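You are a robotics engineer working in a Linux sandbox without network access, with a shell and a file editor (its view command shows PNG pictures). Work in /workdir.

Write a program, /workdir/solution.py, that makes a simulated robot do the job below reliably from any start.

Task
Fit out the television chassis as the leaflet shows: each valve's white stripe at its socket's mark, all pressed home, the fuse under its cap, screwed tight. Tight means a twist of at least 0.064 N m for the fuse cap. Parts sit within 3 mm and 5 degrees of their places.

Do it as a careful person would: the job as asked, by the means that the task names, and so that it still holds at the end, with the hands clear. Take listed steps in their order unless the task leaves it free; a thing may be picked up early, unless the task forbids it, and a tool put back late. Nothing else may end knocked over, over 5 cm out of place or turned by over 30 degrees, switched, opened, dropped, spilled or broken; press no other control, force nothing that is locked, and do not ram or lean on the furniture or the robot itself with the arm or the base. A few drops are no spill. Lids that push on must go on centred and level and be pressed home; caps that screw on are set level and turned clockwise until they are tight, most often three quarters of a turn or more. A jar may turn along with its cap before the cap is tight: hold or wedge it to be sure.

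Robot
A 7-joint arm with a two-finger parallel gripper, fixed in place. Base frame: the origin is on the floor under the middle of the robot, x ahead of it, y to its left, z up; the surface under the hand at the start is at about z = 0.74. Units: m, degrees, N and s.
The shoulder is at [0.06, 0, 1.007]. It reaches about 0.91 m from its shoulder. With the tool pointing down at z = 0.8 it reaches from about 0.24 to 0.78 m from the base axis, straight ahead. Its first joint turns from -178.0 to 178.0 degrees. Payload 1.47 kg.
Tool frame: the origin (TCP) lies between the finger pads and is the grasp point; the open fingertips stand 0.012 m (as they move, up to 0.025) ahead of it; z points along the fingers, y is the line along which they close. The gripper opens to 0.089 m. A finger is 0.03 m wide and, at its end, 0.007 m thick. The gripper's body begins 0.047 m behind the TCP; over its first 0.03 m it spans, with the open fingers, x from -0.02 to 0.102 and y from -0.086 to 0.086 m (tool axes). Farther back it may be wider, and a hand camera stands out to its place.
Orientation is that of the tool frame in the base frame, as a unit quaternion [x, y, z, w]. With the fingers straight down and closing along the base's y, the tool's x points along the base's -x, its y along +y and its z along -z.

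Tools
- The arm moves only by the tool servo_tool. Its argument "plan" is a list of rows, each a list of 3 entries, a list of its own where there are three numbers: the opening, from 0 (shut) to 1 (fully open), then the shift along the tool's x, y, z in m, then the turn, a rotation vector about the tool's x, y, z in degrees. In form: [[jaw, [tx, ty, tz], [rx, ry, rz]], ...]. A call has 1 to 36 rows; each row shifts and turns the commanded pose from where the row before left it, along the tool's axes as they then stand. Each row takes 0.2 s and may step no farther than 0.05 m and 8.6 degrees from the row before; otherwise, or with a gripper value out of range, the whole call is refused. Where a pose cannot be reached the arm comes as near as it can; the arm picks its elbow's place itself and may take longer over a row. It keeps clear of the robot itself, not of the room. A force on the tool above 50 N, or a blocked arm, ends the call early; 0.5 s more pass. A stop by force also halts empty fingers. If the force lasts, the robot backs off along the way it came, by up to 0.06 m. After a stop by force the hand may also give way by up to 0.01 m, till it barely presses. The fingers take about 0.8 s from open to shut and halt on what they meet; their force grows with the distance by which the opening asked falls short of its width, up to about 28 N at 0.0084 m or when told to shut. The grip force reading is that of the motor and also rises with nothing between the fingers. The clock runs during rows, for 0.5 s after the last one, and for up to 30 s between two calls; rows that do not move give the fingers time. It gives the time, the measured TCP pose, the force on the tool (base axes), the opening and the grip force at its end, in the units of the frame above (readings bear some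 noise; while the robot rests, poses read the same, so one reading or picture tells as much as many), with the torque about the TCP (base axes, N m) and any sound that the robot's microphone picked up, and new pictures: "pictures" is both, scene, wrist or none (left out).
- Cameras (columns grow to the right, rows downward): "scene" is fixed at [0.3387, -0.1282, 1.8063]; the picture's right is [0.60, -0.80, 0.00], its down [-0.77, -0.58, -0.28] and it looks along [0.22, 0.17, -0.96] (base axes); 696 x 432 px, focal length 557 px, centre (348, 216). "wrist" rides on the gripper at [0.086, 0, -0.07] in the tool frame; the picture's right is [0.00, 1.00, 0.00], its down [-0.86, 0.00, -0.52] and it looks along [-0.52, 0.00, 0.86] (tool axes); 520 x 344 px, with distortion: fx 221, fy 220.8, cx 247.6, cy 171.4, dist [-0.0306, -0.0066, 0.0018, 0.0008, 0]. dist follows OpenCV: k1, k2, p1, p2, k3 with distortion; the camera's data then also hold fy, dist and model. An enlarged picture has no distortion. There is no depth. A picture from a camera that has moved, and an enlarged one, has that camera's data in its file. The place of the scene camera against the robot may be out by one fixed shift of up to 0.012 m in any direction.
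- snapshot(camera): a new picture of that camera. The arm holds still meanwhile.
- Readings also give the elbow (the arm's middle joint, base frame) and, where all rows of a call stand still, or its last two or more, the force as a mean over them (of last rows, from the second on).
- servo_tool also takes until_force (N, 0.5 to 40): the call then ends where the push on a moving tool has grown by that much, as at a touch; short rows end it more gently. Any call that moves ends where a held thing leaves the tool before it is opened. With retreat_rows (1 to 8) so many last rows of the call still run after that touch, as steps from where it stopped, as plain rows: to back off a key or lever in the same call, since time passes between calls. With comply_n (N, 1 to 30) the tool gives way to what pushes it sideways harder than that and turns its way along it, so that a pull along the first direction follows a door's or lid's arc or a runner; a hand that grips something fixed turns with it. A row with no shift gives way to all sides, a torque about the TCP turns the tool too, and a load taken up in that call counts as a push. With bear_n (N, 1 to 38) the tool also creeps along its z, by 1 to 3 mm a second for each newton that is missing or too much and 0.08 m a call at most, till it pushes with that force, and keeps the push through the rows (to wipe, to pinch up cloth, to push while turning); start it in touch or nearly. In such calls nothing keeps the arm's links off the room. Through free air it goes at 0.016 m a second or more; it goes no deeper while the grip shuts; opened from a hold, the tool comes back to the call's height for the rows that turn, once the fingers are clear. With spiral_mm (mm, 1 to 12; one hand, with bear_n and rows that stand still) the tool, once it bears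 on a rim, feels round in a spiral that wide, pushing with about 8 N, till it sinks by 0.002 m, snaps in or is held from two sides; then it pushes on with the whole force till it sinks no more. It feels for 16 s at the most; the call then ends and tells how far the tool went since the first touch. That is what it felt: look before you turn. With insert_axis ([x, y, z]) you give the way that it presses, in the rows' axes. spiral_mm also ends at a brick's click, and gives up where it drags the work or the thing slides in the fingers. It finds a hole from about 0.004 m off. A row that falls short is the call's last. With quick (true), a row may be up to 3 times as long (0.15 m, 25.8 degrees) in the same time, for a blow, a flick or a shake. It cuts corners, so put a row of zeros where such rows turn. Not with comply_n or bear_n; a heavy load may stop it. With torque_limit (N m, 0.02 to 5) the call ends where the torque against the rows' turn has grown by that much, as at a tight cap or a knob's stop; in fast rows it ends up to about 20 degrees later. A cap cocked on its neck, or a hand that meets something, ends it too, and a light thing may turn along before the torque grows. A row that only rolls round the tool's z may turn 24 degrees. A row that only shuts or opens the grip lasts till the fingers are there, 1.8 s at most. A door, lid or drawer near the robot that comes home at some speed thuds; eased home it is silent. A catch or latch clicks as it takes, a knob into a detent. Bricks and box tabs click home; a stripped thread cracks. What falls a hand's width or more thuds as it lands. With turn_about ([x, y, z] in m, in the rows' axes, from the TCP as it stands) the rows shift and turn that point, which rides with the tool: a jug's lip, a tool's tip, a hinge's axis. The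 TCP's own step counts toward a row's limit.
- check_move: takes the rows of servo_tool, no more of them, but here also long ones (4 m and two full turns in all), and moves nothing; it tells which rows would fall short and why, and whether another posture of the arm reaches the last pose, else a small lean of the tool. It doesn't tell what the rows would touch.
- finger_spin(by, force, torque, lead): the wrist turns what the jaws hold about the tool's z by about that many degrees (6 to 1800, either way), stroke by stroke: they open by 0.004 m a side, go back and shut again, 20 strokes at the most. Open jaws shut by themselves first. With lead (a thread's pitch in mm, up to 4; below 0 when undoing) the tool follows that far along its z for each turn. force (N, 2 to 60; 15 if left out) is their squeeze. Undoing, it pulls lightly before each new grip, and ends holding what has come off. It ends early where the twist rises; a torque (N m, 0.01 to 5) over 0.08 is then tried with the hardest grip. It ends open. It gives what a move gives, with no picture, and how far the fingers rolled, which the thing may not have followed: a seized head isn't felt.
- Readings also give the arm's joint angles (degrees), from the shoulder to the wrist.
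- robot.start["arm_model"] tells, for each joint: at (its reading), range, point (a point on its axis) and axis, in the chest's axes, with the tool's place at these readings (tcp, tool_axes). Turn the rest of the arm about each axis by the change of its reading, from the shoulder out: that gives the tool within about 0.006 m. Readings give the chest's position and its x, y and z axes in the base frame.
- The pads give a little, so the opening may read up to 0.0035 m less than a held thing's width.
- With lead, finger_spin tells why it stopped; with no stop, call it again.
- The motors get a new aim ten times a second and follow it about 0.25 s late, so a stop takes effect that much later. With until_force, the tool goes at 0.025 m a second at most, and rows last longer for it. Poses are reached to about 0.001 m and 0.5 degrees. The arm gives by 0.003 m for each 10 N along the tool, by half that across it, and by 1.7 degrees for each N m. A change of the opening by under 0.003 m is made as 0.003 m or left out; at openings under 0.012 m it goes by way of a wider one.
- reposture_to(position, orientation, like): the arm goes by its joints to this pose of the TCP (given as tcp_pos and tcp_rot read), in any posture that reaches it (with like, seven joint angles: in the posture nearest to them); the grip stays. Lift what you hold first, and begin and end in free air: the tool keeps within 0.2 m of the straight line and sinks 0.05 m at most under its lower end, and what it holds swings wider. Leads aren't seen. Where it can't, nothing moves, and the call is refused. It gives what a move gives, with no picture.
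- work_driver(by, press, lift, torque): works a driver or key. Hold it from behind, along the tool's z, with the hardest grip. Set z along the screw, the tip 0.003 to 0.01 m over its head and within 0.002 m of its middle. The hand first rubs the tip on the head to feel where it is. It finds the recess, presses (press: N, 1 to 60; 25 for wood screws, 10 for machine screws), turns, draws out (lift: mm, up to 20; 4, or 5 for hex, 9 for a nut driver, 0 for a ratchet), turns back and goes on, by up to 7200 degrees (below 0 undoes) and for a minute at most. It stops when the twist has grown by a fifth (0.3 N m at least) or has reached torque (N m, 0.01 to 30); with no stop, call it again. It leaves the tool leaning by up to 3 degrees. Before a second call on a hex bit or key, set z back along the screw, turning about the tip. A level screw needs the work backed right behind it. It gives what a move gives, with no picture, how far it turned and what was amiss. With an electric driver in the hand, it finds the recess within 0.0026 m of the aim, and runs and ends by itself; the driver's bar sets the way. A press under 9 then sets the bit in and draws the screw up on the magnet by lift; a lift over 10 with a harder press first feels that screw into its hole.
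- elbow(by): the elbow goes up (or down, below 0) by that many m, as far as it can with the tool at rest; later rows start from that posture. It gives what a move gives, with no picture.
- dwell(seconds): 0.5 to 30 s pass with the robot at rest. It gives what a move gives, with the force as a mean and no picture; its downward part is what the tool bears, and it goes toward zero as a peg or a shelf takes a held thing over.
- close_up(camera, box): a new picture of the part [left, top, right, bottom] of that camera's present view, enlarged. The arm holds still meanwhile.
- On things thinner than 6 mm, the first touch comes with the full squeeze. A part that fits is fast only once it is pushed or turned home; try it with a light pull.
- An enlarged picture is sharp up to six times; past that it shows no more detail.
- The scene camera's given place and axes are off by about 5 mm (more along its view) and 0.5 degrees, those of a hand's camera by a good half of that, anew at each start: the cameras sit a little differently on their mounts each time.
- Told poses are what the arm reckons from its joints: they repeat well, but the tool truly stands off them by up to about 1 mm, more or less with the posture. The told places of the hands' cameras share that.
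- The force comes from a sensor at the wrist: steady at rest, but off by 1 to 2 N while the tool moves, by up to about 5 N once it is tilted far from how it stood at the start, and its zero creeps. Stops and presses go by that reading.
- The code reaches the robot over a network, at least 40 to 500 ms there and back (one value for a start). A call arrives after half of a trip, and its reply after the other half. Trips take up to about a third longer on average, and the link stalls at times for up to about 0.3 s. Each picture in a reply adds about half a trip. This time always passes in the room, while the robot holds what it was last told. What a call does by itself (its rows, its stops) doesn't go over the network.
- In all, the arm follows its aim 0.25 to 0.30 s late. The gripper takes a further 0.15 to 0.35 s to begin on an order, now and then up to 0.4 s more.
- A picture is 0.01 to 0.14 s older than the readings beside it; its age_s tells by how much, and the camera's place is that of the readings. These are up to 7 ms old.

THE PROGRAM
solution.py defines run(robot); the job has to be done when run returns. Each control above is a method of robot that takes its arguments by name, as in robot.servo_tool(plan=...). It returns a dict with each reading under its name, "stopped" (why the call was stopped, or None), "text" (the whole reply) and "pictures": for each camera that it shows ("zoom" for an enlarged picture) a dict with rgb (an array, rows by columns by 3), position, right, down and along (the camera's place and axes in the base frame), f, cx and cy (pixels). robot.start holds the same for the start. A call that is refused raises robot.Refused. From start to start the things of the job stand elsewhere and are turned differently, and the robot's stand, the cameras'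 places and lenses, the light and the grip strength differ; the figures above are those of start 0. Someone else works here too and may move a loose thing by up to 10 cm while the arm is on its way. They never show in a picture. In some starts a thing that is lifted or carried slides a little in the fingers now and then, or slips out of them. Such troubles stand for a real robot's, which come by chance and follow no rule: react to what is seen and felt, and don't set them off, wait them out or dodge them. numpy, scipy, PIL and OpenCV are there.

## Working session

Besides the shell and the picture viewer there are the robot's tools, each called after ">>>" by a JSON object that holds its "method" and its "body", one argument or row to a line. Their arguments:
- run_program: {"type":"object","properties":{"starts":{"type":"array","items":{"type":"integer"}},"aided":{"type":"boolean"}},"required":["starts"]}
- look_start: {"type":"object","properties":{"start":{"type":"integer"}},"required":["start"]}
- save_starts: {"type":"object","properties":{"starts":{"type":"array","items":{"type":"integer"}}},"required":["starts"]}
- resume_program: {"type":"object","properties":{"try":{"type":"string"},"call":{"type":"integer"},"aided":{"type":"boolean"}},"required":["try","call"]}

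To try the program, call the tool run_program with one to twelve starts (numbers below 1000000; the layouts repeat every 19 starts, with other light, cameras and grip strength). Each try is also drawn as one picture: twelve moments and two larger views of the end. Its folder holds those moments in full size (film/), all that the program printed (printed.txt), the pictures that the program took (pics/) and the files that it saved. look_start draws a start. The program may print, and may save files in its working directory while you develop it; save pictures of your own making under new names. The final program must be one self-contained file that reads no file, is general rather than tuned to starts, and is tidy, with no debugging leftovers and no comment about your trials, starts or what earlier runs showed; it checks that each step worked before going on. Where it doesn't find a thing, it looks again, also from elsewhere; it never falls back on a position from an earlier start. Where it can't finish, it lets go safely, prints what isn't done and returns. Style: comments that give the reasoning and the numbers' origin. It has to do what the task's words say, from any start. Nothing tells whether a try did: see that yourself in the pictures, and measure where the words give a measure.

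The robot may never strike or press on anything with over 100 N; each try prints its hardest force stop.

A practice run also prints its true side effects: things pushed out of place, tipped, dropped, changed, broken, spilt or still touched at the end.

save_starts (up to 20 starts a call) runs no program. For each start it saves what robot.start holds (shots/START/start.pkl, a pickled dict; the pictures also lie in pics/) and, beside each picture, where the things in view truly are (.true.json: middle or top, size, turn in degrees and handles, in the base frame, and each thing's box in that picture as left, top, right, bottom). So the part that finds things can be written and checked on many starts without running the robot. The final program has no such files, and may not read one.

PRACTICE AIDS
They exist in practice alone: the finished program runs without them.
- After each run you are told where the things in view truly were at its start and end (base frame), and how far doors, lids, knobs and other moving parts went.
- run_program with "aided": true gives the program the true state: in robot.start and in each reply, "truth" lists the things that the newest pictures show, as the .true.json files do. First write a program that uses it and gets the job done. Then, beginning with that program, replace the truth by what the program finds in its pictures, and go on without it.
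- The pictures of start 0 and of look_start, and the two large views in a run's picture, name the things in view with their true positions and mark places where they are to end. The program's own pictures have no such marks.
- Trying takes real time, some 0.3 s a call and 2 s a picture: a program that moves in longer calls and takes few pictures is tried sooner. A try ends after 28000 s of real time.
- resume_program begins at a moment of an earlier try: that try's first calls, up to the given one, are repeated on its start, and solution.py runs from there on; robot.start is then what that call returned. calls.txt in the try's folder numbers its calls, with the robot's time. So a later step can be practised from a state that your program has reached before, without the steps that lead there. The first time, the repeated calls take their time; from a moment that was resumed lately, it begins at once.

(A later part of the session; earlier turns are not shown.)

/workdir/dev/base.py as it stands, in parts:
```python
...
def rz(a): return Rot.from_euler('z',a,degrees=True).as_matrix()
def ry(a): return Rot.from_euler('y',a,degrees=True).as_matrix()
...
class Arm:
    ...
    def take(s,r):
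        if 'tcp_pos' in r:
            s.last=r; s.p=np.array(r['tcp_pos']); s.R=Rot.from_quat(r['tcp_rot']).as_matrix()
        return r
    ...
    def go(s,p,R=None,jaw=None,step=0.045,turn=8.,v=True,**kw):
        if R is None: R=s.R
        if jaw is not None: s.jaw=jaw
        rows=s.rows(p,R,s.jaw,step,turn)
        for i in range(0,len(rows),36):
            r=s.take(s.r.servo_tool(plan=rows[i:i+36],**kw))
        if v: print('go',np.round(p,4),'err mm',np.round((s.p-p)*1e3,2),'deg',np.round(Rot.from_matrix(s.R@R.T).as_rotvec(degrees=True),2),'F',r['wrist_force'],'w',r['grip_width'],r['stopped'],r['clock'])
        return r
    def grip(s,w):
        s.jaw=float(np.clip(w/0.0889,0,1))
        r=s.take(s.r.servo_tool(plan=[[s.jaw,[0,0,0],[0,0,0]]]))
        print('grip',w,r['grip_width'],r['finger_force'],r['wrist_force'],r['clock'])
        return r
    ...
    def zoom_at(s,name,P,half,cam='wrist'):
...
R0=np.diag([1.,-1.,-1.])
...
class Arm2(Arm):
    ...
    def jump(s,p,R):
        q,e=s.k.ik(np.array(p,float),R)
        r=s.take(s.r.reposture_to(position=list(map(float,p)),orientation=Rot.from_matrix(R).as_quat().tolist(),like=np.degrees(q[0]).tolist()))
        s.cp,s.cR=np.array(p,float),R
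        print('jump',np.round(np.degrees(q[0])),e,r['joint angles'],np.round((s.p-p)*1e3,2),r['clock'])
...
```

View /workdir/dev/m.png

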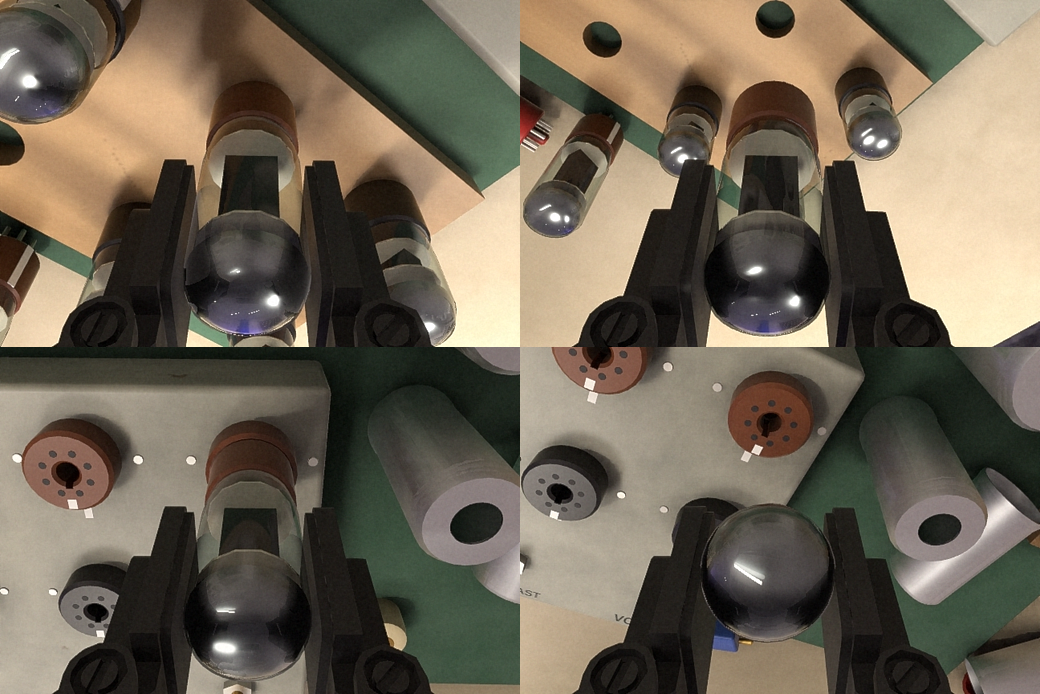

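```bash
cd /workdir
cat > dev/e5.py <<'EOF'
def run(robot):
    a=Arm2(robot); t=time.time(); log=[]
    def rec(tag,r):
        log.append((tag,a.cp.copy(),a.cR.copy(),a.p.copy(),a.R.copy(),r['wrist_force'],r['ft_torque'],r['joint angles']))
    def show(tag,r):
        print(tag,'meas-cmd',np.round((a.p-a.cp)*1e3,1),np.round(Rot.from_matrix(a.R@a.cR.T).as_rotvec(degrees=True),2),'p',np.round(a.p*1e3,1),r['wrist_force'],r['stopped'],r['clock'],{k:v for k,v in r.items() if k not in ('text','stopped','pictures','clock','tcp_pos','tcp_rot','wrist_force','ft_torque','grip_width','finger_force','joint angles','elbow','chest position','chest axes') and not k.startswith('joints allow')})
    Z=[[0,[0,0,0],[0,0,0]]]
    for k,(P,R) in enumerate([((0.40,0.1,0.74),R0),((0.62,-0.42,0.74),rz(40)@R0),((0.40,0.3,0.74),rz(100)@ry(-30)@R0)]):
        P=np.array(P); tip=0.025*R[:,2]; T=P-tip+[0,0,0.016*abs(R[2,0])]
        a.jump(T+[0,0,0.2],R); a.grip(0); a.go(T+[0,0,0.01],v=False); r=a.take(robot.servo_tool(plan=Z*2)); rec('zero',r)
        for d in [(0,0,0),(0,0,-.004),(0,0,-.01),(0,0,-.018),(0.008,0,-.018),(-0.008,0,-.018),(0,0.008,-.018),(0,-.008,-.018),(0,0,-.01),(0,0,0.004)]:
            a.go(T+d,v=False); r=a.take(robot.servo_tool(plan=Z*2)); rec('load',r)
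            if k==0 and d==(0,0,-.018):
                show('a',r); r=a.take(robot.dwell(seconds=5)); show('after 5 s',r)
        if k==0:
            a.go(T+[0,0,0.02],v=False)
            r=a.go(T+[0,0,-0.03],v=False,until_force=3); show('until3',r); print(r['text'])
            r=a.take(robot.servo_tool(plan=Z*2)); show('hold',r)
            p0=a.p.copy(); r=a.take(robot.servo_tool(plan=[[0,[0,0,-0.02],[0,0,0]]]+Z*3)); show('up20',r)
            a.cp,a.cR=a.p.copy(),a.R.copy()
            r=a.go(T+[0,0,-0.03],v=False,until_force=15); show('until15',r)
            r=a.take(robot.servo_tool(plan=Z*2)); show('hold',r)
            r=a.take(robot.servo_tool(plan=[[0,[0,0,-0.02],[0,0,0]]]+Z*3)); show('up20',r)
            a.cp,a.cR=a.p.copy(),a.R.copy()
            a.go(T+[0,0,0.002],R,v=False)
            r=a.take(robot.servo_tool(plan=Z*15,bear_n=20)); show('bear20',r)
            r=a.take(robot.servo_tool(plan=Z*2)); show('hold',r)
            r=a.take(robot.servo_tool(plan=[[0,[0,0,-0.03],[0,0,0]]]+Z*3)); show('up30',r)
            a.cp,a.cR=a.p.copy(),a.R.copy()
        a.go(T+[0,0,0.2],R,v=False)
    pickle.dump((log,robot.start),open('log.pkl','wb'))
    for nm,P,h in (('fh',(0.507,0.21,0.80),0.022),('sp',(0.5,0.015,0.795),0.015),('sp2',(0.5,-0.059,0.795),0.015),('tr',(0.62,0.205,0.82),0.05)):
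        for j,(az,tl) in enumerate(((0,16),(0,62),(70,55))):
            R=rz(az)@ry(-tl)@R0; C=np.array(P)-(R@[-.284,0,.959])*0.22
            a.jump(C-R@[0.086,0,-0.07],R); a.grip(0.0889) if a.jaw<1 else a.take(robot.servo_tool(plan=[[1,[0,0,0],[0,0,0]]])); a.zoom_at(f'{nm}{j}',P,h)
    print(time.time()-t)
EOF
cat dev/base.py dev/e5.py > solution.py
```

```text
(no output)
```

>>> {"method": "run_program", "body": {
  "starts": [1]
}}

```text
start 1: the program crashed; ended at 49 s after 38 calls; force stops 1, the hardest at 51 N; side effects: none; picture: runs/010_start1/film.png
truly, at the start (base frame, m): short valve middle [0.496, 0.31, 0.783], turned -90.0 degrees; short valve middle [0.56, 0.38, 0.783], turned -90.0 degrees; short valve middle [0.624, 0.31, 0.783], turned -30.0 degrees; short valve middle [0.496, 0.38, 0.783], turned -90.0 degrees; tall valve middle [0.56, 0.31, 0.794], turned -140.0 degrees; tall valve middle [0.594, 0.436, 0.792], turned -20.0 degrees; fat valve middle [0.665, 0.462, 0.759], turned 89.0 degrees; screening can middle [0.512, -0.32, 0.763], turned -142.0 degrees; screening can middle [0.597, -0.195, 0.767], turned 167.0 degrees; screening can middle [0.632, -0.137, 0.784], turned -90.0 degrees; screening can middle [0.697, -0.137, 0.784], turned -90.0 degrees; valve top cap middle [0.705, -0.181, 0.756], turned -139.0 degrees; round knob middle [0.634, -0.308, 0.749], turned -85.0 degrees; round knob middle [0.514, -0.135, 0.757], turned 95.0 degrees; voltage selector middle [0.451, -0.121, 0.753], turned -152.0 degrees; fuse cap middle [0.47, -0.321, 0.751], turned -5.0 degrees
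truly, at the end (base frame, m): short valve middle [0.496, 0.31, 0.783], turned -90.0 degrees; short valve middle [0.56, 0.38, 0.783], turned -90.0 degrees; short valve middle [0.624, 0.31, 0.783], turned -30.0 degrees; short valve middle [0.496, 0.38, 0.783], turned -90.0 degrees; tall valve middle [0.56, 0.31, 0.794], turned -140.0 degrees; tall valve middle [0.594, 0.436, 0.792], turned -20.0 degrees; fat valve middle [0.665, 0.462, 0.759], turned 89.0 degrees; screening can middle [0.512, -0.32, 0.763], turned -142.0 degrees; screening can middle [0.597, -0.195, 0.767], turned 167.0 degrees; screening can middle [0.632, -0.137, 0.784], turned -90.0 degrees; screening can middle [0.697, -0.137, 0.784], turned -90.0 degrees; valve top cap middle [0.705, -0.181, 0.756], turned -139.0 degrees; round knob middle [0.634, -0.308, 0.749], turned -85.0 degrees; round knob middle [0.514, -0.135, 0.757], turned 95.0 degrees; voltage selector middle [0.451, -0.121, 0.753], turned -152.0 degrees; fuse cap middle [0.47, -0.321, 0.751], turned -5.0 degrees
meas-cmd [ 0.1  0.7 49. ] [-0.11  0.11 -0.  ] p [400.1 100.7 784. ] [0.0, -0.2, 0.2] None 36.7 {'mean force': [-0.09, -0.23, 0.35], 'stops so far': '1, the hardest at 51 N'}
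until15 meas-cmd [ 0.9  0.1 29.7] [0. 0. 0.] p [400.9 100.1 764.7] [0.2, 0.1, 0.9] stopped in row 2: the force on the tool changed by as much as was asked; the commanded pose now lies on the row's line, as far along as the tool got 38.6 {'stops so far': '1, the hardest at 51 N', 'stopped in row 2': "the force on the tool changed by as much as was asked; the commanded pose now lies on the row's line, as far along as the tool got"}
hold meas-cmd [ 0.7  0.1 29.7] [-0.   -0.11  0.  ] p [400.7 100.1 764.7] [0.2, -0.2, 0.3] None 39.6 {'mean force': [0.22, -0.15, 0.44], 'stops so far': '1, the hardest at 51 N'}
up20 meas-cmd [ 0.4  1.1 49.6] [-0.   -0.11  0.  ] p [400.4 101.1 784.6] [0.3, 0.0, 0.0] None 40.9 {'mean force': [-0.03, -0.13, 0.2], 'stops so far': '1, the hardest at 51 N'}
bear20 meas-cmd [ 0.1 -0.6 -2.4] [ 0.23  0.   -0.11] p [400.1  99.4 764.6] [-7.4, -1.9, 18.5] None 45.4 {'mean force': [-7.54, -2.0, 18.89], 'stops so far': '1, the hardest at 51 N'}
hold meas-cmd [ 0.1 -0.6 -2.4] [ 0.23  0.   -0.11] p [400.1  99.4 764.6] [-7.4, -1.8, 18.6] None 46.4 {'mean force': [-7.45, -1.92, 18.66], 'stops so far': '1, the hardest at 51 N'}
up30 meas-cmd [-0.5 -0.8 19.9] [ 0.23  0.   -0.11] p [399.5  99.2 786.9] [0.1, -0.1, 0.1] None 47.8 {'mean force': [-0.1, -0.26, 0.33], 'stops so far': '1, the hardest at 51 N'}
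Traceback (most recent call last):
  File "solution.py", line 121, in run
    a.jump(T+[0,0,0.2],R); a.grip(0); a.go(T+[0,0,0.01],v=False); r=a.take(robot.servo_tool(plan=Z*2)); rec('zero',r)
    ~~~~~~^^^^^^^^^^^^^^^
  File "solution.py", line 95, in jump
    r=s.take(s.r.reposture_to(position=list(map(float,p)),orientation=Rot.from_matrix(R).as_quat().tolist(),like=np.degrees(q[0]).tolist()))
             ~~~~~~~~~~~~~~~~^^^^^^^^^^^^^^^^^^^^^^^^^^^^^^^^^^^^^^^^^^^^^^^^^^^^^^^^^^^^^^^^^^^^^^^^^^^^^^^^^^^^^^^^^^^^^^^^^^^^^^^^^^^^^^
Refused: it found no way there; nothing moved
```

```bash
cd /workdir; r=$(ls -d runs/* | tail -1); grep -v -e ^jump -e ^grip -e ^chest -e ^elbow $r/printed.txt | head -36
```

```text
a meas-cmd [ 1.1  0.4 17.7] [ 0.   -0.11 -0.11] p [401.1 100.4 764.7] [1.1, -0.1, 2.0] None 15.1 {'mean force': [0.5, -0.07, 2.03], 'stops so far': '1, the hardest at 51 N'}
after 5 s meas-cmd [ 0.8  0.4 17.7] [ 0.   -0.11 -0.11] p [400.8 100.4 764.7] [1.0, 0.1, 2.3] None 20.6 {'mean force': [1.15, 0.12, 2.16], 'stops so far': '1, the hardest at 51 N'}
until3 meas-cmd [ 1.1  1.  29.7] [-0.11  0.   -0.  ] p [401.1 101.  764.7] [0.3, 0.0, 0.8] stopped in row 2: the force on the tool changed by as much as was asked; the commanded pose now lies on the row's line, as far along as the tool got 34.4 {'stops so far': '1, the hardest at 51 N', 'stopped in row 2': "the force on the tool changed by as much as was asked; the commanded pose now lies on the row's line, as far along as the tool got"}
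clock: 34.4
tcp_pos: [0.4011, 0.101, 0.7647]
tcp_rot: [1.0, -0.001, 0.001, 0.003]
wrist_force: [0.3, 0.0, 0.8]
ft_torque: [0.02, 0.0, 0.0]
finger_force: 22.4
joint angles: [14.6, 4.1, 1.8, 152.6, -1.0, 23.3, 17.5]
joints allow a turn about the tool's z of: [160.0, -190.0]
stops so far: 1, the hardest at 51 N
stopped in row 2: the force on the tool changed by as much as was asked; the commanded pose now lies on the row's line, as far along as the tool got
hold meas-cmd [ 0.9  1.  29.7] [-0.11  0.   -0.  ] p [400.9 101.  764.7] [0.2, -0.1, 0.4] None 35.4 {'mean force': [0.21, -0.12, 0.52], 'stops so far': '1, the hardest at 51 N'}
up20 meas-cmd [ 0.1  0.7 49. ] [-0.11  0.11 -0.  ] p [400.1 100.7 784. ] [0.0, -0.2, 0.2] None 36.7 {'mean force': [-0.09, -0.23, 0.35], 'stops so far': '1, the hardest at 51 N'}
until15 meas-cmd [ 0.9  0.1 29.7] [0. 0. 0.] p [400.9 100.1 764.7] [0.2, 0.1, 0.9] stopped in row 2: the force on the tool changed by as much as was asked; the commanded pose now lies on the row's line, as far along as the tool got 38.6 {'stops so far': '1, the hardest at 51 N', 'stopped in row 2': "the force on the tool changed by as much as was asked; the commanded pose now lies on the row's line, as far along as the tool got"}
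hold meas-cmd [ 0.7  0.1 29.7] [-0.   -0.11  0.  ] p [400.7 100.1 764.7] [0.2, -0.2, 0.3] None 39.6 {'mean force': [0.22, -0.15, 0.44], 'stops so far': '1, the hardest at 51 N'}
up20 meas-cmd [ 0.4  1.1 49.6] [-0.   -0.11  0.  ] p [400.4 101.1 784.6] [0.3, 0.0, 0.0] None 40.9 {'mean force': [-0.03, -0.13, 0.2], 'stops so far': '1, the hardest at 51 N'}
bear20 meas-cmd [ 0.1 -0.6 -2.4] [ 0.23  0.   -0.11] p [400.1  99.4 764.6] [-7.4, -1.9, 18.5] None 45.4 {'mean force': [-7.54, -2.0, 18.89], 'stops so far': '1, the hardest at 51 N'}
hold meas-cmd [ 0.1 -0.6 -2.4] [ 0.23  0.   -0.11] p [400.1  99.4 764.6] [-7.4, -1.8, 18.6] None 46.4 {'mean force': [-7.45, -1.92, 18.66], 'stops so far': '1, the hardest at 51 N'}
up30 meas-cmd [-0.5 -0.8 19.9] [ 0.23  0.   -0.11] p [399.5  99.2 786.9] [0.1, -0.1, 0.1] None 47.8 {'mean force': [-0.1, -0.26, 0.33], 'stops so far': '1, the hardest at 51 N'}
Traceback (most recent call last):
  File "solution.py", line 121, in run
    a.jump(T+[0,0,0.2],R); a.grip(0); a.go(T+[0,0,0.01],v=False); r=a.take(robot.servo_tool(plan=Z*2)); rec('zero',r)
    ~~~~~~^^^^^^^^^^^^^^^
  File "solution.py", line 95, in jump
    r=s.take(s.r.reposture_to(position=list(map(float,p)),orientation=Rot.from_matrix(R).as_quat().tolist(),like=np.degrees(q[0]).tolist()))
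             ~~~~~~~~~~~~~~~~^^^^^^^^^^^^^^^^^^^^^^^^^^^^^^^^^^^^^^^^^^^^^^^^^^^^^^^^^^^^^^^^^^^^^^^^^^^^^^^^^^^^^^^^^^^^^^^^^^^^^^^^^^^^^^
```

```bash
cd /workdir; ls; ls dev runs; cat dev/base.py
```

```text
dev
pics
runs
shots
solution.py
src
start0
dev:
ba.py
ba2.py
base.py
data.py
e1.py
e2.py
e3.py
e4.py
e5.py
fitdev.py
m.png
m0.png
m1.png
m2.png
m3.png
meas.py
mont.py
rect.py

runs:
002_start1
003_start1
004_start1
005_start1
006_start1
007_start0
007_start3
008_start12
008_start14
008_start2
008_start7
008_start8
008_start9
009_start1
010_start1
import numpy as np, pickle, time
from scipy.spatial.transform import Rotation as Rot
from PIL import Image
DOWN = np.diag([-1.,1.,-1.])
def rz(a): return Rot.from_euler('z',a,degrees=True).as_matrix()
def ry(a): return Rot.from_euler('y',a,degrees=True).as_matrix()
def rx(a): return Rot.from_euler('x',a,degrees=True).as_matrix()
class Arm:
    def __init__(s, robot):
        s.r=robot; s.take(robot.start); s.jaw=1.0; s.n=0
    def take(s,r):
        if 'tcp_pos' in r:
            s.last=r; s.p=np.array(r['tcp_pos']); s.R=Rot.from_quat(r['tcp_rot']).as_matrix()
        return r
    def rows(s,p,R,jaw,step=0.045,turn=8.):
        p=np.array(p,float)
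        rv=Rot.from_matrix(s.R.T@R).as_rotvec(degrees=True)
        n=max(1,int(np.ceil(max(np.linalg.norm(p-s.p)/step,np.linalg.norm(rv)/turn))))
        out=[];Rc=s.R
        for i in range(n):
            out.append([jaw,(Rc.T@(p-s.p)/n).tolist(),(rv/n).tolist()])
            Rc=Rc@Rot.from_rotvec(rv/n,degrees=True).as_matrix()
        return out
    def go(s,p,R=None,jaw=None,step=0.045,turn=8.,v=True,**kw):
        if R is None: R=s.R
        if jaw is not None: s.jaw=jaw
        rows=s.rows(p,R,s.jaw,step,turn)
        for i in range(0,len(rows),36):
            r=s.take(s.r.servo_tool(plan=rows[i:i+36],**kw))
        if v: print('go',np.round(p,4),'err mm',np.round((s.p-p)*1e3,2),'deg',np.round(Rot.from_matrix(s.R@R.T).as_rotvec(degrees=True),2),'F',r['wrist_force'],'w',r['grip_width'],r['stopped'],r['clock'])
        return r
    def grip(s,w):
        s.jaw=float(np.clip(w/0.0889,0,1))
        r=s.take(s.r.servo_tool(plan=[[s.jaw,[0,0,0],[0,0,0]]]))
        print('grip',w,r['grip_width'],r['finger_force'],r['wrist_force'],r['clock'])
        return r
    def save(s,name,pic,r=None):
        d=dict(pic); d['tcp']=s.p; d['R']=s.R
        if r is not None: d['truth']=r.get('truth')
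        pickle.dump(d,open(name+'.pkl','wb')); Image.fromarray(pic['rgb']).save(name+'.png')
    def snap(s,name,cam='wrist'):
        r=s.r.snapshot(camera=cam); pic=r['pictures'][cam]; s.save(name,pic,r); return pic
    def zoom(s,name,box,cam='wrist'):
        W,H=(520,344) if cam=='wrist' else (696,432); box=np.clip(box,0,[W-12,H-12,W,H]); box[2:]=np.maximum(box[2:],box[:2]+12)
        r=s.r.close_up(camera=cam,box=[int(b) for b in box]); pic=r['pictures']['zoom']; s.save(name,pic,r); return pic
    def zoom_at(s,name,P,half,cam='wrist'):
        if cam=='wrist':
            q=s.R.T@(np.array(P)-s.p)-[0.086,0,-0.07]
            c=np.array([[0,1,0],[-.856,0,-.517],[-.517,0,.856]])@q
            u,v,h=247.6+221*c[0]/c[2],171.4+221*c[1]/c[2],221*half/c[2]
        else:
            k=s.r.start['pictures']['scene'] if not hasattr(s,'sc') else s.sc
            c=np.array([k['right'],k['down'],k['along']])@(np.array(P)-k['position'])
            u,v,h=k['cx']+k['f']*c[0]/c[2],k['cy']+k['f']*c[1]/c[2],k['f']*half/c[2]
        return s.zoom(name,[u-h*1.5,v-h,u+h*1.5,v+h],cam)
def look(P,az,el,d):
    """tool pose with the camera d from P, looking along azimuth az, el degrees down"""
    R=rz(az)@ry(-(90-el-31.1))@DOWN
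    along=R@[-.517,0,.856]
    return np.array(P)-along*d-R@[0.086,0,-0.07],R
R0=np.diag([1.,-1.,-1.])
class Kin:
    def __init__(s,start):
        m=start['arm_model']; C=np.array(start['chest axes']).T; c=np.array(start['chest position'])
        s.q0=np.radians(m['at']); s.lim=np.radians(m['range'])
        s.pt=np.array(m['point'])@C.T+c; s.ax=np.array(m['axis'])@C.T; s.ax/=np.linalg.norm(s.ax,axis=1)[:,None]
        s.tcp=np.array(start['tcp_pos']); s.R=Rot.from_quat(start['tcp_rot']).as_matrix()
    def fk(s,q):
        n=len(q); R=np.tile(np.eye(3),(n,1,1)); t=np.zeros((n,3)); P=[];A=[]
        for j in range(7):
            a=R@s.ax[j]; p=R@s.pt[j]+t; P.append(p);A.append(a)
            Q=Rot.from_rotvec(a*(q[:,j]-s.q0[j])[:,None]).as_matrix()
            R=Q@R; t=np.einsum('nij,nj->ni',Q,t-p)+p
        return R@s.tcp+t,R@s.R,np.stack(P,1),np.stack(A,1)
    def ik(s,p,R,q=None,it=25):
        p=np.atleast_2d(p); R=R.reshape(-1,3,3)
        if q is None:
            q=np.zeros((len(p),7)); q[:,0]=np.arctan2(p[:,1],p[:,0]); q[:,1]=.3;q[:,3]=1.6;q[:,5]=1.3
            x=R[:,:,0]; z=R[:,:,2]
            un=Rot.from_rotvec(np.cross(z,[0,0,-1.])*(np.arccos(np.clip(-z[:,2],-1,1))/np.maximum(1e-6,np.hypot(z[:,0],z[:,1])))[:,None]).apply(x)
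            q[:,6]=(q[:,0]-np.arctan2(un[:,1],un[:,0])+np.pi)%(2*np.pi)-np.pi
        for i in range(it):
            pp,RR,P,A=s.fk(q)
            e=np.c_[p-pp,.3*Rot.from_matrix(R@RR.transpose(0,2,1)).as_rotvec()]
            J=np.concatenate([np.cross(A,pp[:,None]-P),.3*A],2).transpose(0,2,1).copy()
            J[:,:,2]=0
            d=(J.transpose(0,2,1)@np.linalg.solve(J@J.transpose(0,2,1)+1e-4*np.eye(6),e[...,None]))[...,0]
            q=q+d*np.minimum(1,.4/np.abs(d).max(1,keepdims=True).clip(1e-9))
        return q,np.linalg.norm(e,axis=1)
class Arm2(Arm):
    def __init__(s,robot):
        Arm.__init__(s,robot); s.k=Kin(robot.start); s.cp,s.cR=s.p.copy(),s.R.copy()
    def jump(s,p,R):
        q,e=s.k.ik(np.array(p,float),R)
        r=s.take(s.r.reposture_to(position=list(map(float,p)),orientation=Rot.from_matrix(R).as_quat().tolist(),like=np.degrees(q[0]).tolist()))
        s.cp,s.cR=np.array(p,float),R
        print('jump',np.round(np.degrees(q[0])),e,r['joint angles'],np.round((s.p-p)*1e3,2),r['clock'])
    def rows(s,p,R,jaw,step=0.045,turn=8.):
        p=np.array(p,float)
        rv=Rot.from_matrix(s.cR.T@R).as_rotvec(degrees=True)
        n=max(1,int(np.ceil(max(np.linalg.norm(p-s.cp)/step,np.linalg.norm(rv)/turn))))
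        out=[];Rc=s.cR
        for i in range(n):
            out.append([jaw,(Rc.T@(p-s.cp)/n).tolist(),(rv/n).tolist()])
            Rc=Rc@Rot.from_rotvec(rv/n,degrees=True).as_matrix()
        s.cp,s.cR=p,R
        return out
    def hold(s,n=2):
        r=s.take(s.r.servo_tool(plan=[[s.jaw,[0,0,0],[0,0,0]]]*n))
        print('  hold err',np.round((s.p-s.cp)*1e3,2),np.round(Rot.from_matrix(s.R@s.cR.T).as_rotvec(degrees=True),2),r['wrist_force'],r['joint angles'],r['clock'])
        return r
```

```bash
cd /workdir; cat dev/e5.py; cat dev/ba2.py; cat dev/meas.py; cat dev/data.py
```

```text
def run(robot):
    a=Arm2(robot); t=time.time(); log=[]
    def rec(tag,r):
        log.append((tag,a.cp.copy(),a.cR.copy(),a.p.copy(),a.R.copy(),r['wrist_force'],r['ft_torque'],r['joint angles']))
    def show(tag,r):
        print(tag,'meas-cmd',np.round((a.p-a.cp)*1e3,1),np.round(Rot.from_matrix(a.R@a.cR.T).as_rotvec(degrees=True),2),'p',np.round(a.p*1e3,1),r['wrist_force'],r['stopped'],r['clock'],{k:v for k,v in r.items() if k not in ('text','stopped','pictures','clock','tcp_pos','tcp_rot','wrist_force','ft_torque','grip_width','finger_force','joint angles','elbow','chest position','chest axes') and not k.startswith('joints allow')})
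    Z=[[0,[0,0,0],[0,0,0]]]
    for k,(P,R) in enumerate([((0.40,0.1,0.74),R0),((0.62,-0.42,0.74),rz(40)@R0),((0.40,0.3,0.74),rz(100)@ry(-30)@R0)]):
        P=np.array(P); tip=0.025*R[:,2]; T=P-tip+[0,0,0.016*abs(R[2,0])]
        a.jump(T+[0,0,0.2],R); a.grip(0); a.go(T+[0,0,0.01],v=False); r=a.take(robot.servo_tool(plan=Z*2)); rec('zero',r)
        for d in [(0,0,0),(0,0,-.004),(0,0,-.01),(0,0,-.018),(0.008,0,-.018),(-0.008,0,-.018),(0,0.008,-.018),(0,-.008,-.018),(0,0,-.01),(0,0,0.004)]:
            a.go(T+d,v=False); r=a.take(robot.servo_tool(plan=Z*2)); rec('load',r)
            if k==0 and d==(0,0,-.018):
                show('a',r); r=a.take(robot.dwell(seconds=5)); show('after 5 s',r)
        if k==0:
            a.go(T+[0,0,0.02],v=False)
            r=a.go(T+[0,0,-0.03],v=False,until_force=3); show('until3',r); print(r['text'])
            r=a.take(robot.servo_tool(plan=Z*2)); show('hold',r)
            p0=a.p.copy(); r=a.take(robot.servo_tool(plan=[[0,[0,0,-0.02],[0,0,0]]]+Z*3)); show('up20',r)
            a.cp,a.cR=a.p.copy(),a.R.copy()
            r=a.go(T+[0,0,-0.03],v=False,until_force=15); show('until15',r)
            r=a.take(robot.servo_tool(plan=Z*2)); show('hold',r)
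            r=a.take(robot.servo_tool(plan=[[0,[0,0,-0.02],[0,0,0]]]+Z*3)); show('up20',r)
            a.cp,a.cR=a.p.copy(),a.R.copy()
            a.go(T+[0,0,0.002],R,v=False)
            r=a.take(robot.servo_tool(plan=Z*15,bear_n=20)); show('bear20',r)
            r=a.take(robot.servo_tool(plan=Z*2)); show('hold',r)
            r=a.take(robot.servo_tool(plan=[[0,[0,0,-0.03],[0,0,0]]]+Z*3)); show('up30',r)
            a.cp,a.cR=a.p.copy(),a.R.copy()
        a.go(T+[0,0,0.2],R,v=False)
    pickle.dump((log,robot.start),open('log.pkl','wb'))
    for nm,P,h in (('fh',(0.507,0.21,0.80),0.022),('sp',(0.5,0.015,0.795),0.015),('sp2',(0.5,-0.059,0.795),0.015),('tr',(0.62,0.205,0.82),0.05)):
        for j,(az,tl) in enumerate(((0,16),(0,62),(70,55))):
            R=rz(az)@ry(-tl)@R0; C=np.array(P)-(R@[-.284,0,.959])*0.22
            a.jump(C-R@[0.086,0,-0.07],R); a.grip(0.0889) if a.jaw<1 else a.take(robot.servo_tool(plan=[[1,[0,0,0],[0,0,0]]])); a.zoom_at(f'{nm}{j}',P,h)
    print(time.time()-t)
import sys; sys.path.insert(0,'dev')
from rect import *
from data import load
from scipy.optimize import least_squares
from scipy.spatial.transform import Rotation as Rot
def cam(pic,e):
    d=dict(pic); A=np.array([pic['right'],pic['down'],pic['along']])
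    d['position']=pic['position']+e[:3]@A
    d['right'],d['down'],d['along']=Rot.from_rotvec(e[3:6]).as_matrix().T@A
    d['cx']=pic['cx']-.5; d['cy']=pic['cy']-.5
    return d
def patch(pic,P,h,s):
    g=np.arange(-h,h+1e-9,1/s)
    m=proj(pic,P+np.stack(np.broadcast_arrays(g[:,None],g[None,:],0),-1)).astype(np.float32)
    return cv2.remap(np.log(pic['rgb'].min(2).astype(np.float32)+10),m[...,0],m[...,1],cv2.INTER_LINEAR,borderValue=np.nan),g
def marks(pic,X):
    tot=0
    for P in X:
        im,g=patch(pic,P,0.022,2000); ok=np.isfinite(im); im=np.nan_to_num(im,nan=5.6)
        th=cv2.morphologyEx(cv2.GaussianBlur(im,(0,0),2),cv2.MORPH_TOPHAT,np.ones((13,13)))*ok
        tot=tot+np.minimum(th,1)
    i,j=np.unravel_index(tot.argmax(),tot.shape); sh=np.array([g[i],g[j],0]); out=[]
    for k,P in enumerate(X):
        c=P+sh
        for it in range(2):
            im,g=patch(pic,c,0.0036,10000)
            if not np.isfinite(im).all(): break
            im=np.exp(im); lo,hi=np.percentile(im,[30,95]); w=np.clip((im-lo)/(hi-lo+1e-6)*2.5-.75,0,1)
            if hi<1.3*lo: break
            c=c+np.array([w.sum(1)@g,w.sum(0)@g,0])/w.sum()
        else: out.append((k,proj(pic,c)))
    return out
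if __name__=='__main__':
  for run in sys.argv[1:]:
    P,T=load(run); pics=[p for p in P if p['tag']=='cal']
    S=[(0.564,0.135),(0.564,0.067),(0.564,-0.001),(0.564,-0.067),(0.632,0.085),(0.632,-0.001),(0.632,-0.067)]
    X=np.array([[x-0.013,y,0.7995] for x,y in S])+T['o']; X0=X.copy(); e=np.zeros(6)
    place=lambda v:(X0-X0.mean(0))@Rot.from_euler('z',v[3]).as_matrix().T+X0.mean(0)+v[:3]
    for it in range(2):
        obs=[(k,j,uv) for k,p in enumerate(pics) for j,uv in marks(cam(p,e),X)]
        def res(v):
            cs=[cam(p,v[:6]) for p in pics]; XX=place(v[6:])
            return np.concatenate([(proj(cs[k],XX[j])-uv)/cs[k]['f']*((XX[j]-cs[k]['position'])@cs[k]['along'])*1e3 for k,j,uv in obs]+[v[:3]*10])
        r=least_squares(res,np.r_[e,0,0,0,0],loss='soft_l1',f_scale=.3,x_scale=1e-3)
        e=r.x[:6]; X=place(r.x[6:])
    D=(X-X0)*1e3
    print(run,len(obs),'rms %.2f'%(np.sqrt(np.median(r.fun**2))*1.48),np.round(e[:3]*1e3,2),np.round(np.degrees(e[3:6]),2),'off',np.round(D.mean(0),2),np.round(D.std(0),2))
    f=r.fun[:-3].reshape(-1,2); K=np.array([o[0] for o in obs])
    print('   ',*[np.round(np.median(f[K==k],0),2) for k in set(K)])
    pickle.dump((e,D.mean(0)/1e3+T['o']),open(run+'/cal.pkl','wb'))
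import sys; sys.path.insert(0,'dev')
from ba2 import *
def get(run,tags=None):
    P,T=load(run); e,o=pickle.load(open(run+'/cal.pkl','rb'))
    return [cam(p,e) for p in P if tags is None or any(p['tag']==t or (t=='part' and p['tag'].startswith(t)) for t in tags)],T,o
def warp(p,c,h,s):
    g=np.arange(h,-h,-1/s); m=proj(p,np.array(c)+np.stack(np.broadcast_arrays(g[:,None],g[None,:],0),-1)).astype(np.float32)
    return cv2.remap(p['rgb'].astype(np.float32),m[...,0],m[...,1],cv2.INTER_LINEAR,borderValue=(np.nan,)*3)
def sweep(P,c,h,zs):
    V=[p for p in P if np.isfinite(warp(p,c,h*1.3,1000)).all() and (np.array(c)-p['position'])@p['along']<0.42]
    sc=[]
    for z in zs:
        G=[]
        for p in V:
            w=np.log(warp(p,[c[0],c[1],z],h,3000).mean(2)+10); w=cv2.GaussianBlur(w,(0,0),1.5); g=np.hypot(*np.gradient(w)); g=np.nan_to_num(g); G.append(g/(g+0.03))
        sc.append((np.mean(G,0)**2).mean())
    return zs[int(np.argmax(sc))],len(V),V
import json,glob,numpy as np
from PIL import Image
def load(run):
    T=json.load(open(run+'/tags.json')); out=[]
    for f,tg in zip(sorted(glob.glob(run+'/pics/*_zoom.png')),T['tags']):
        d=json.load(open(f[:-4]+'.json')); d={k:(np.array(v) if isinstance(v,list) else v) for k,v in d.items()}
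        d['rgb']=np.array(Image.open(f).convert('RGB')); d['tag']=tg[0]; d['file']=f; out.append(d)
    return out,T
```

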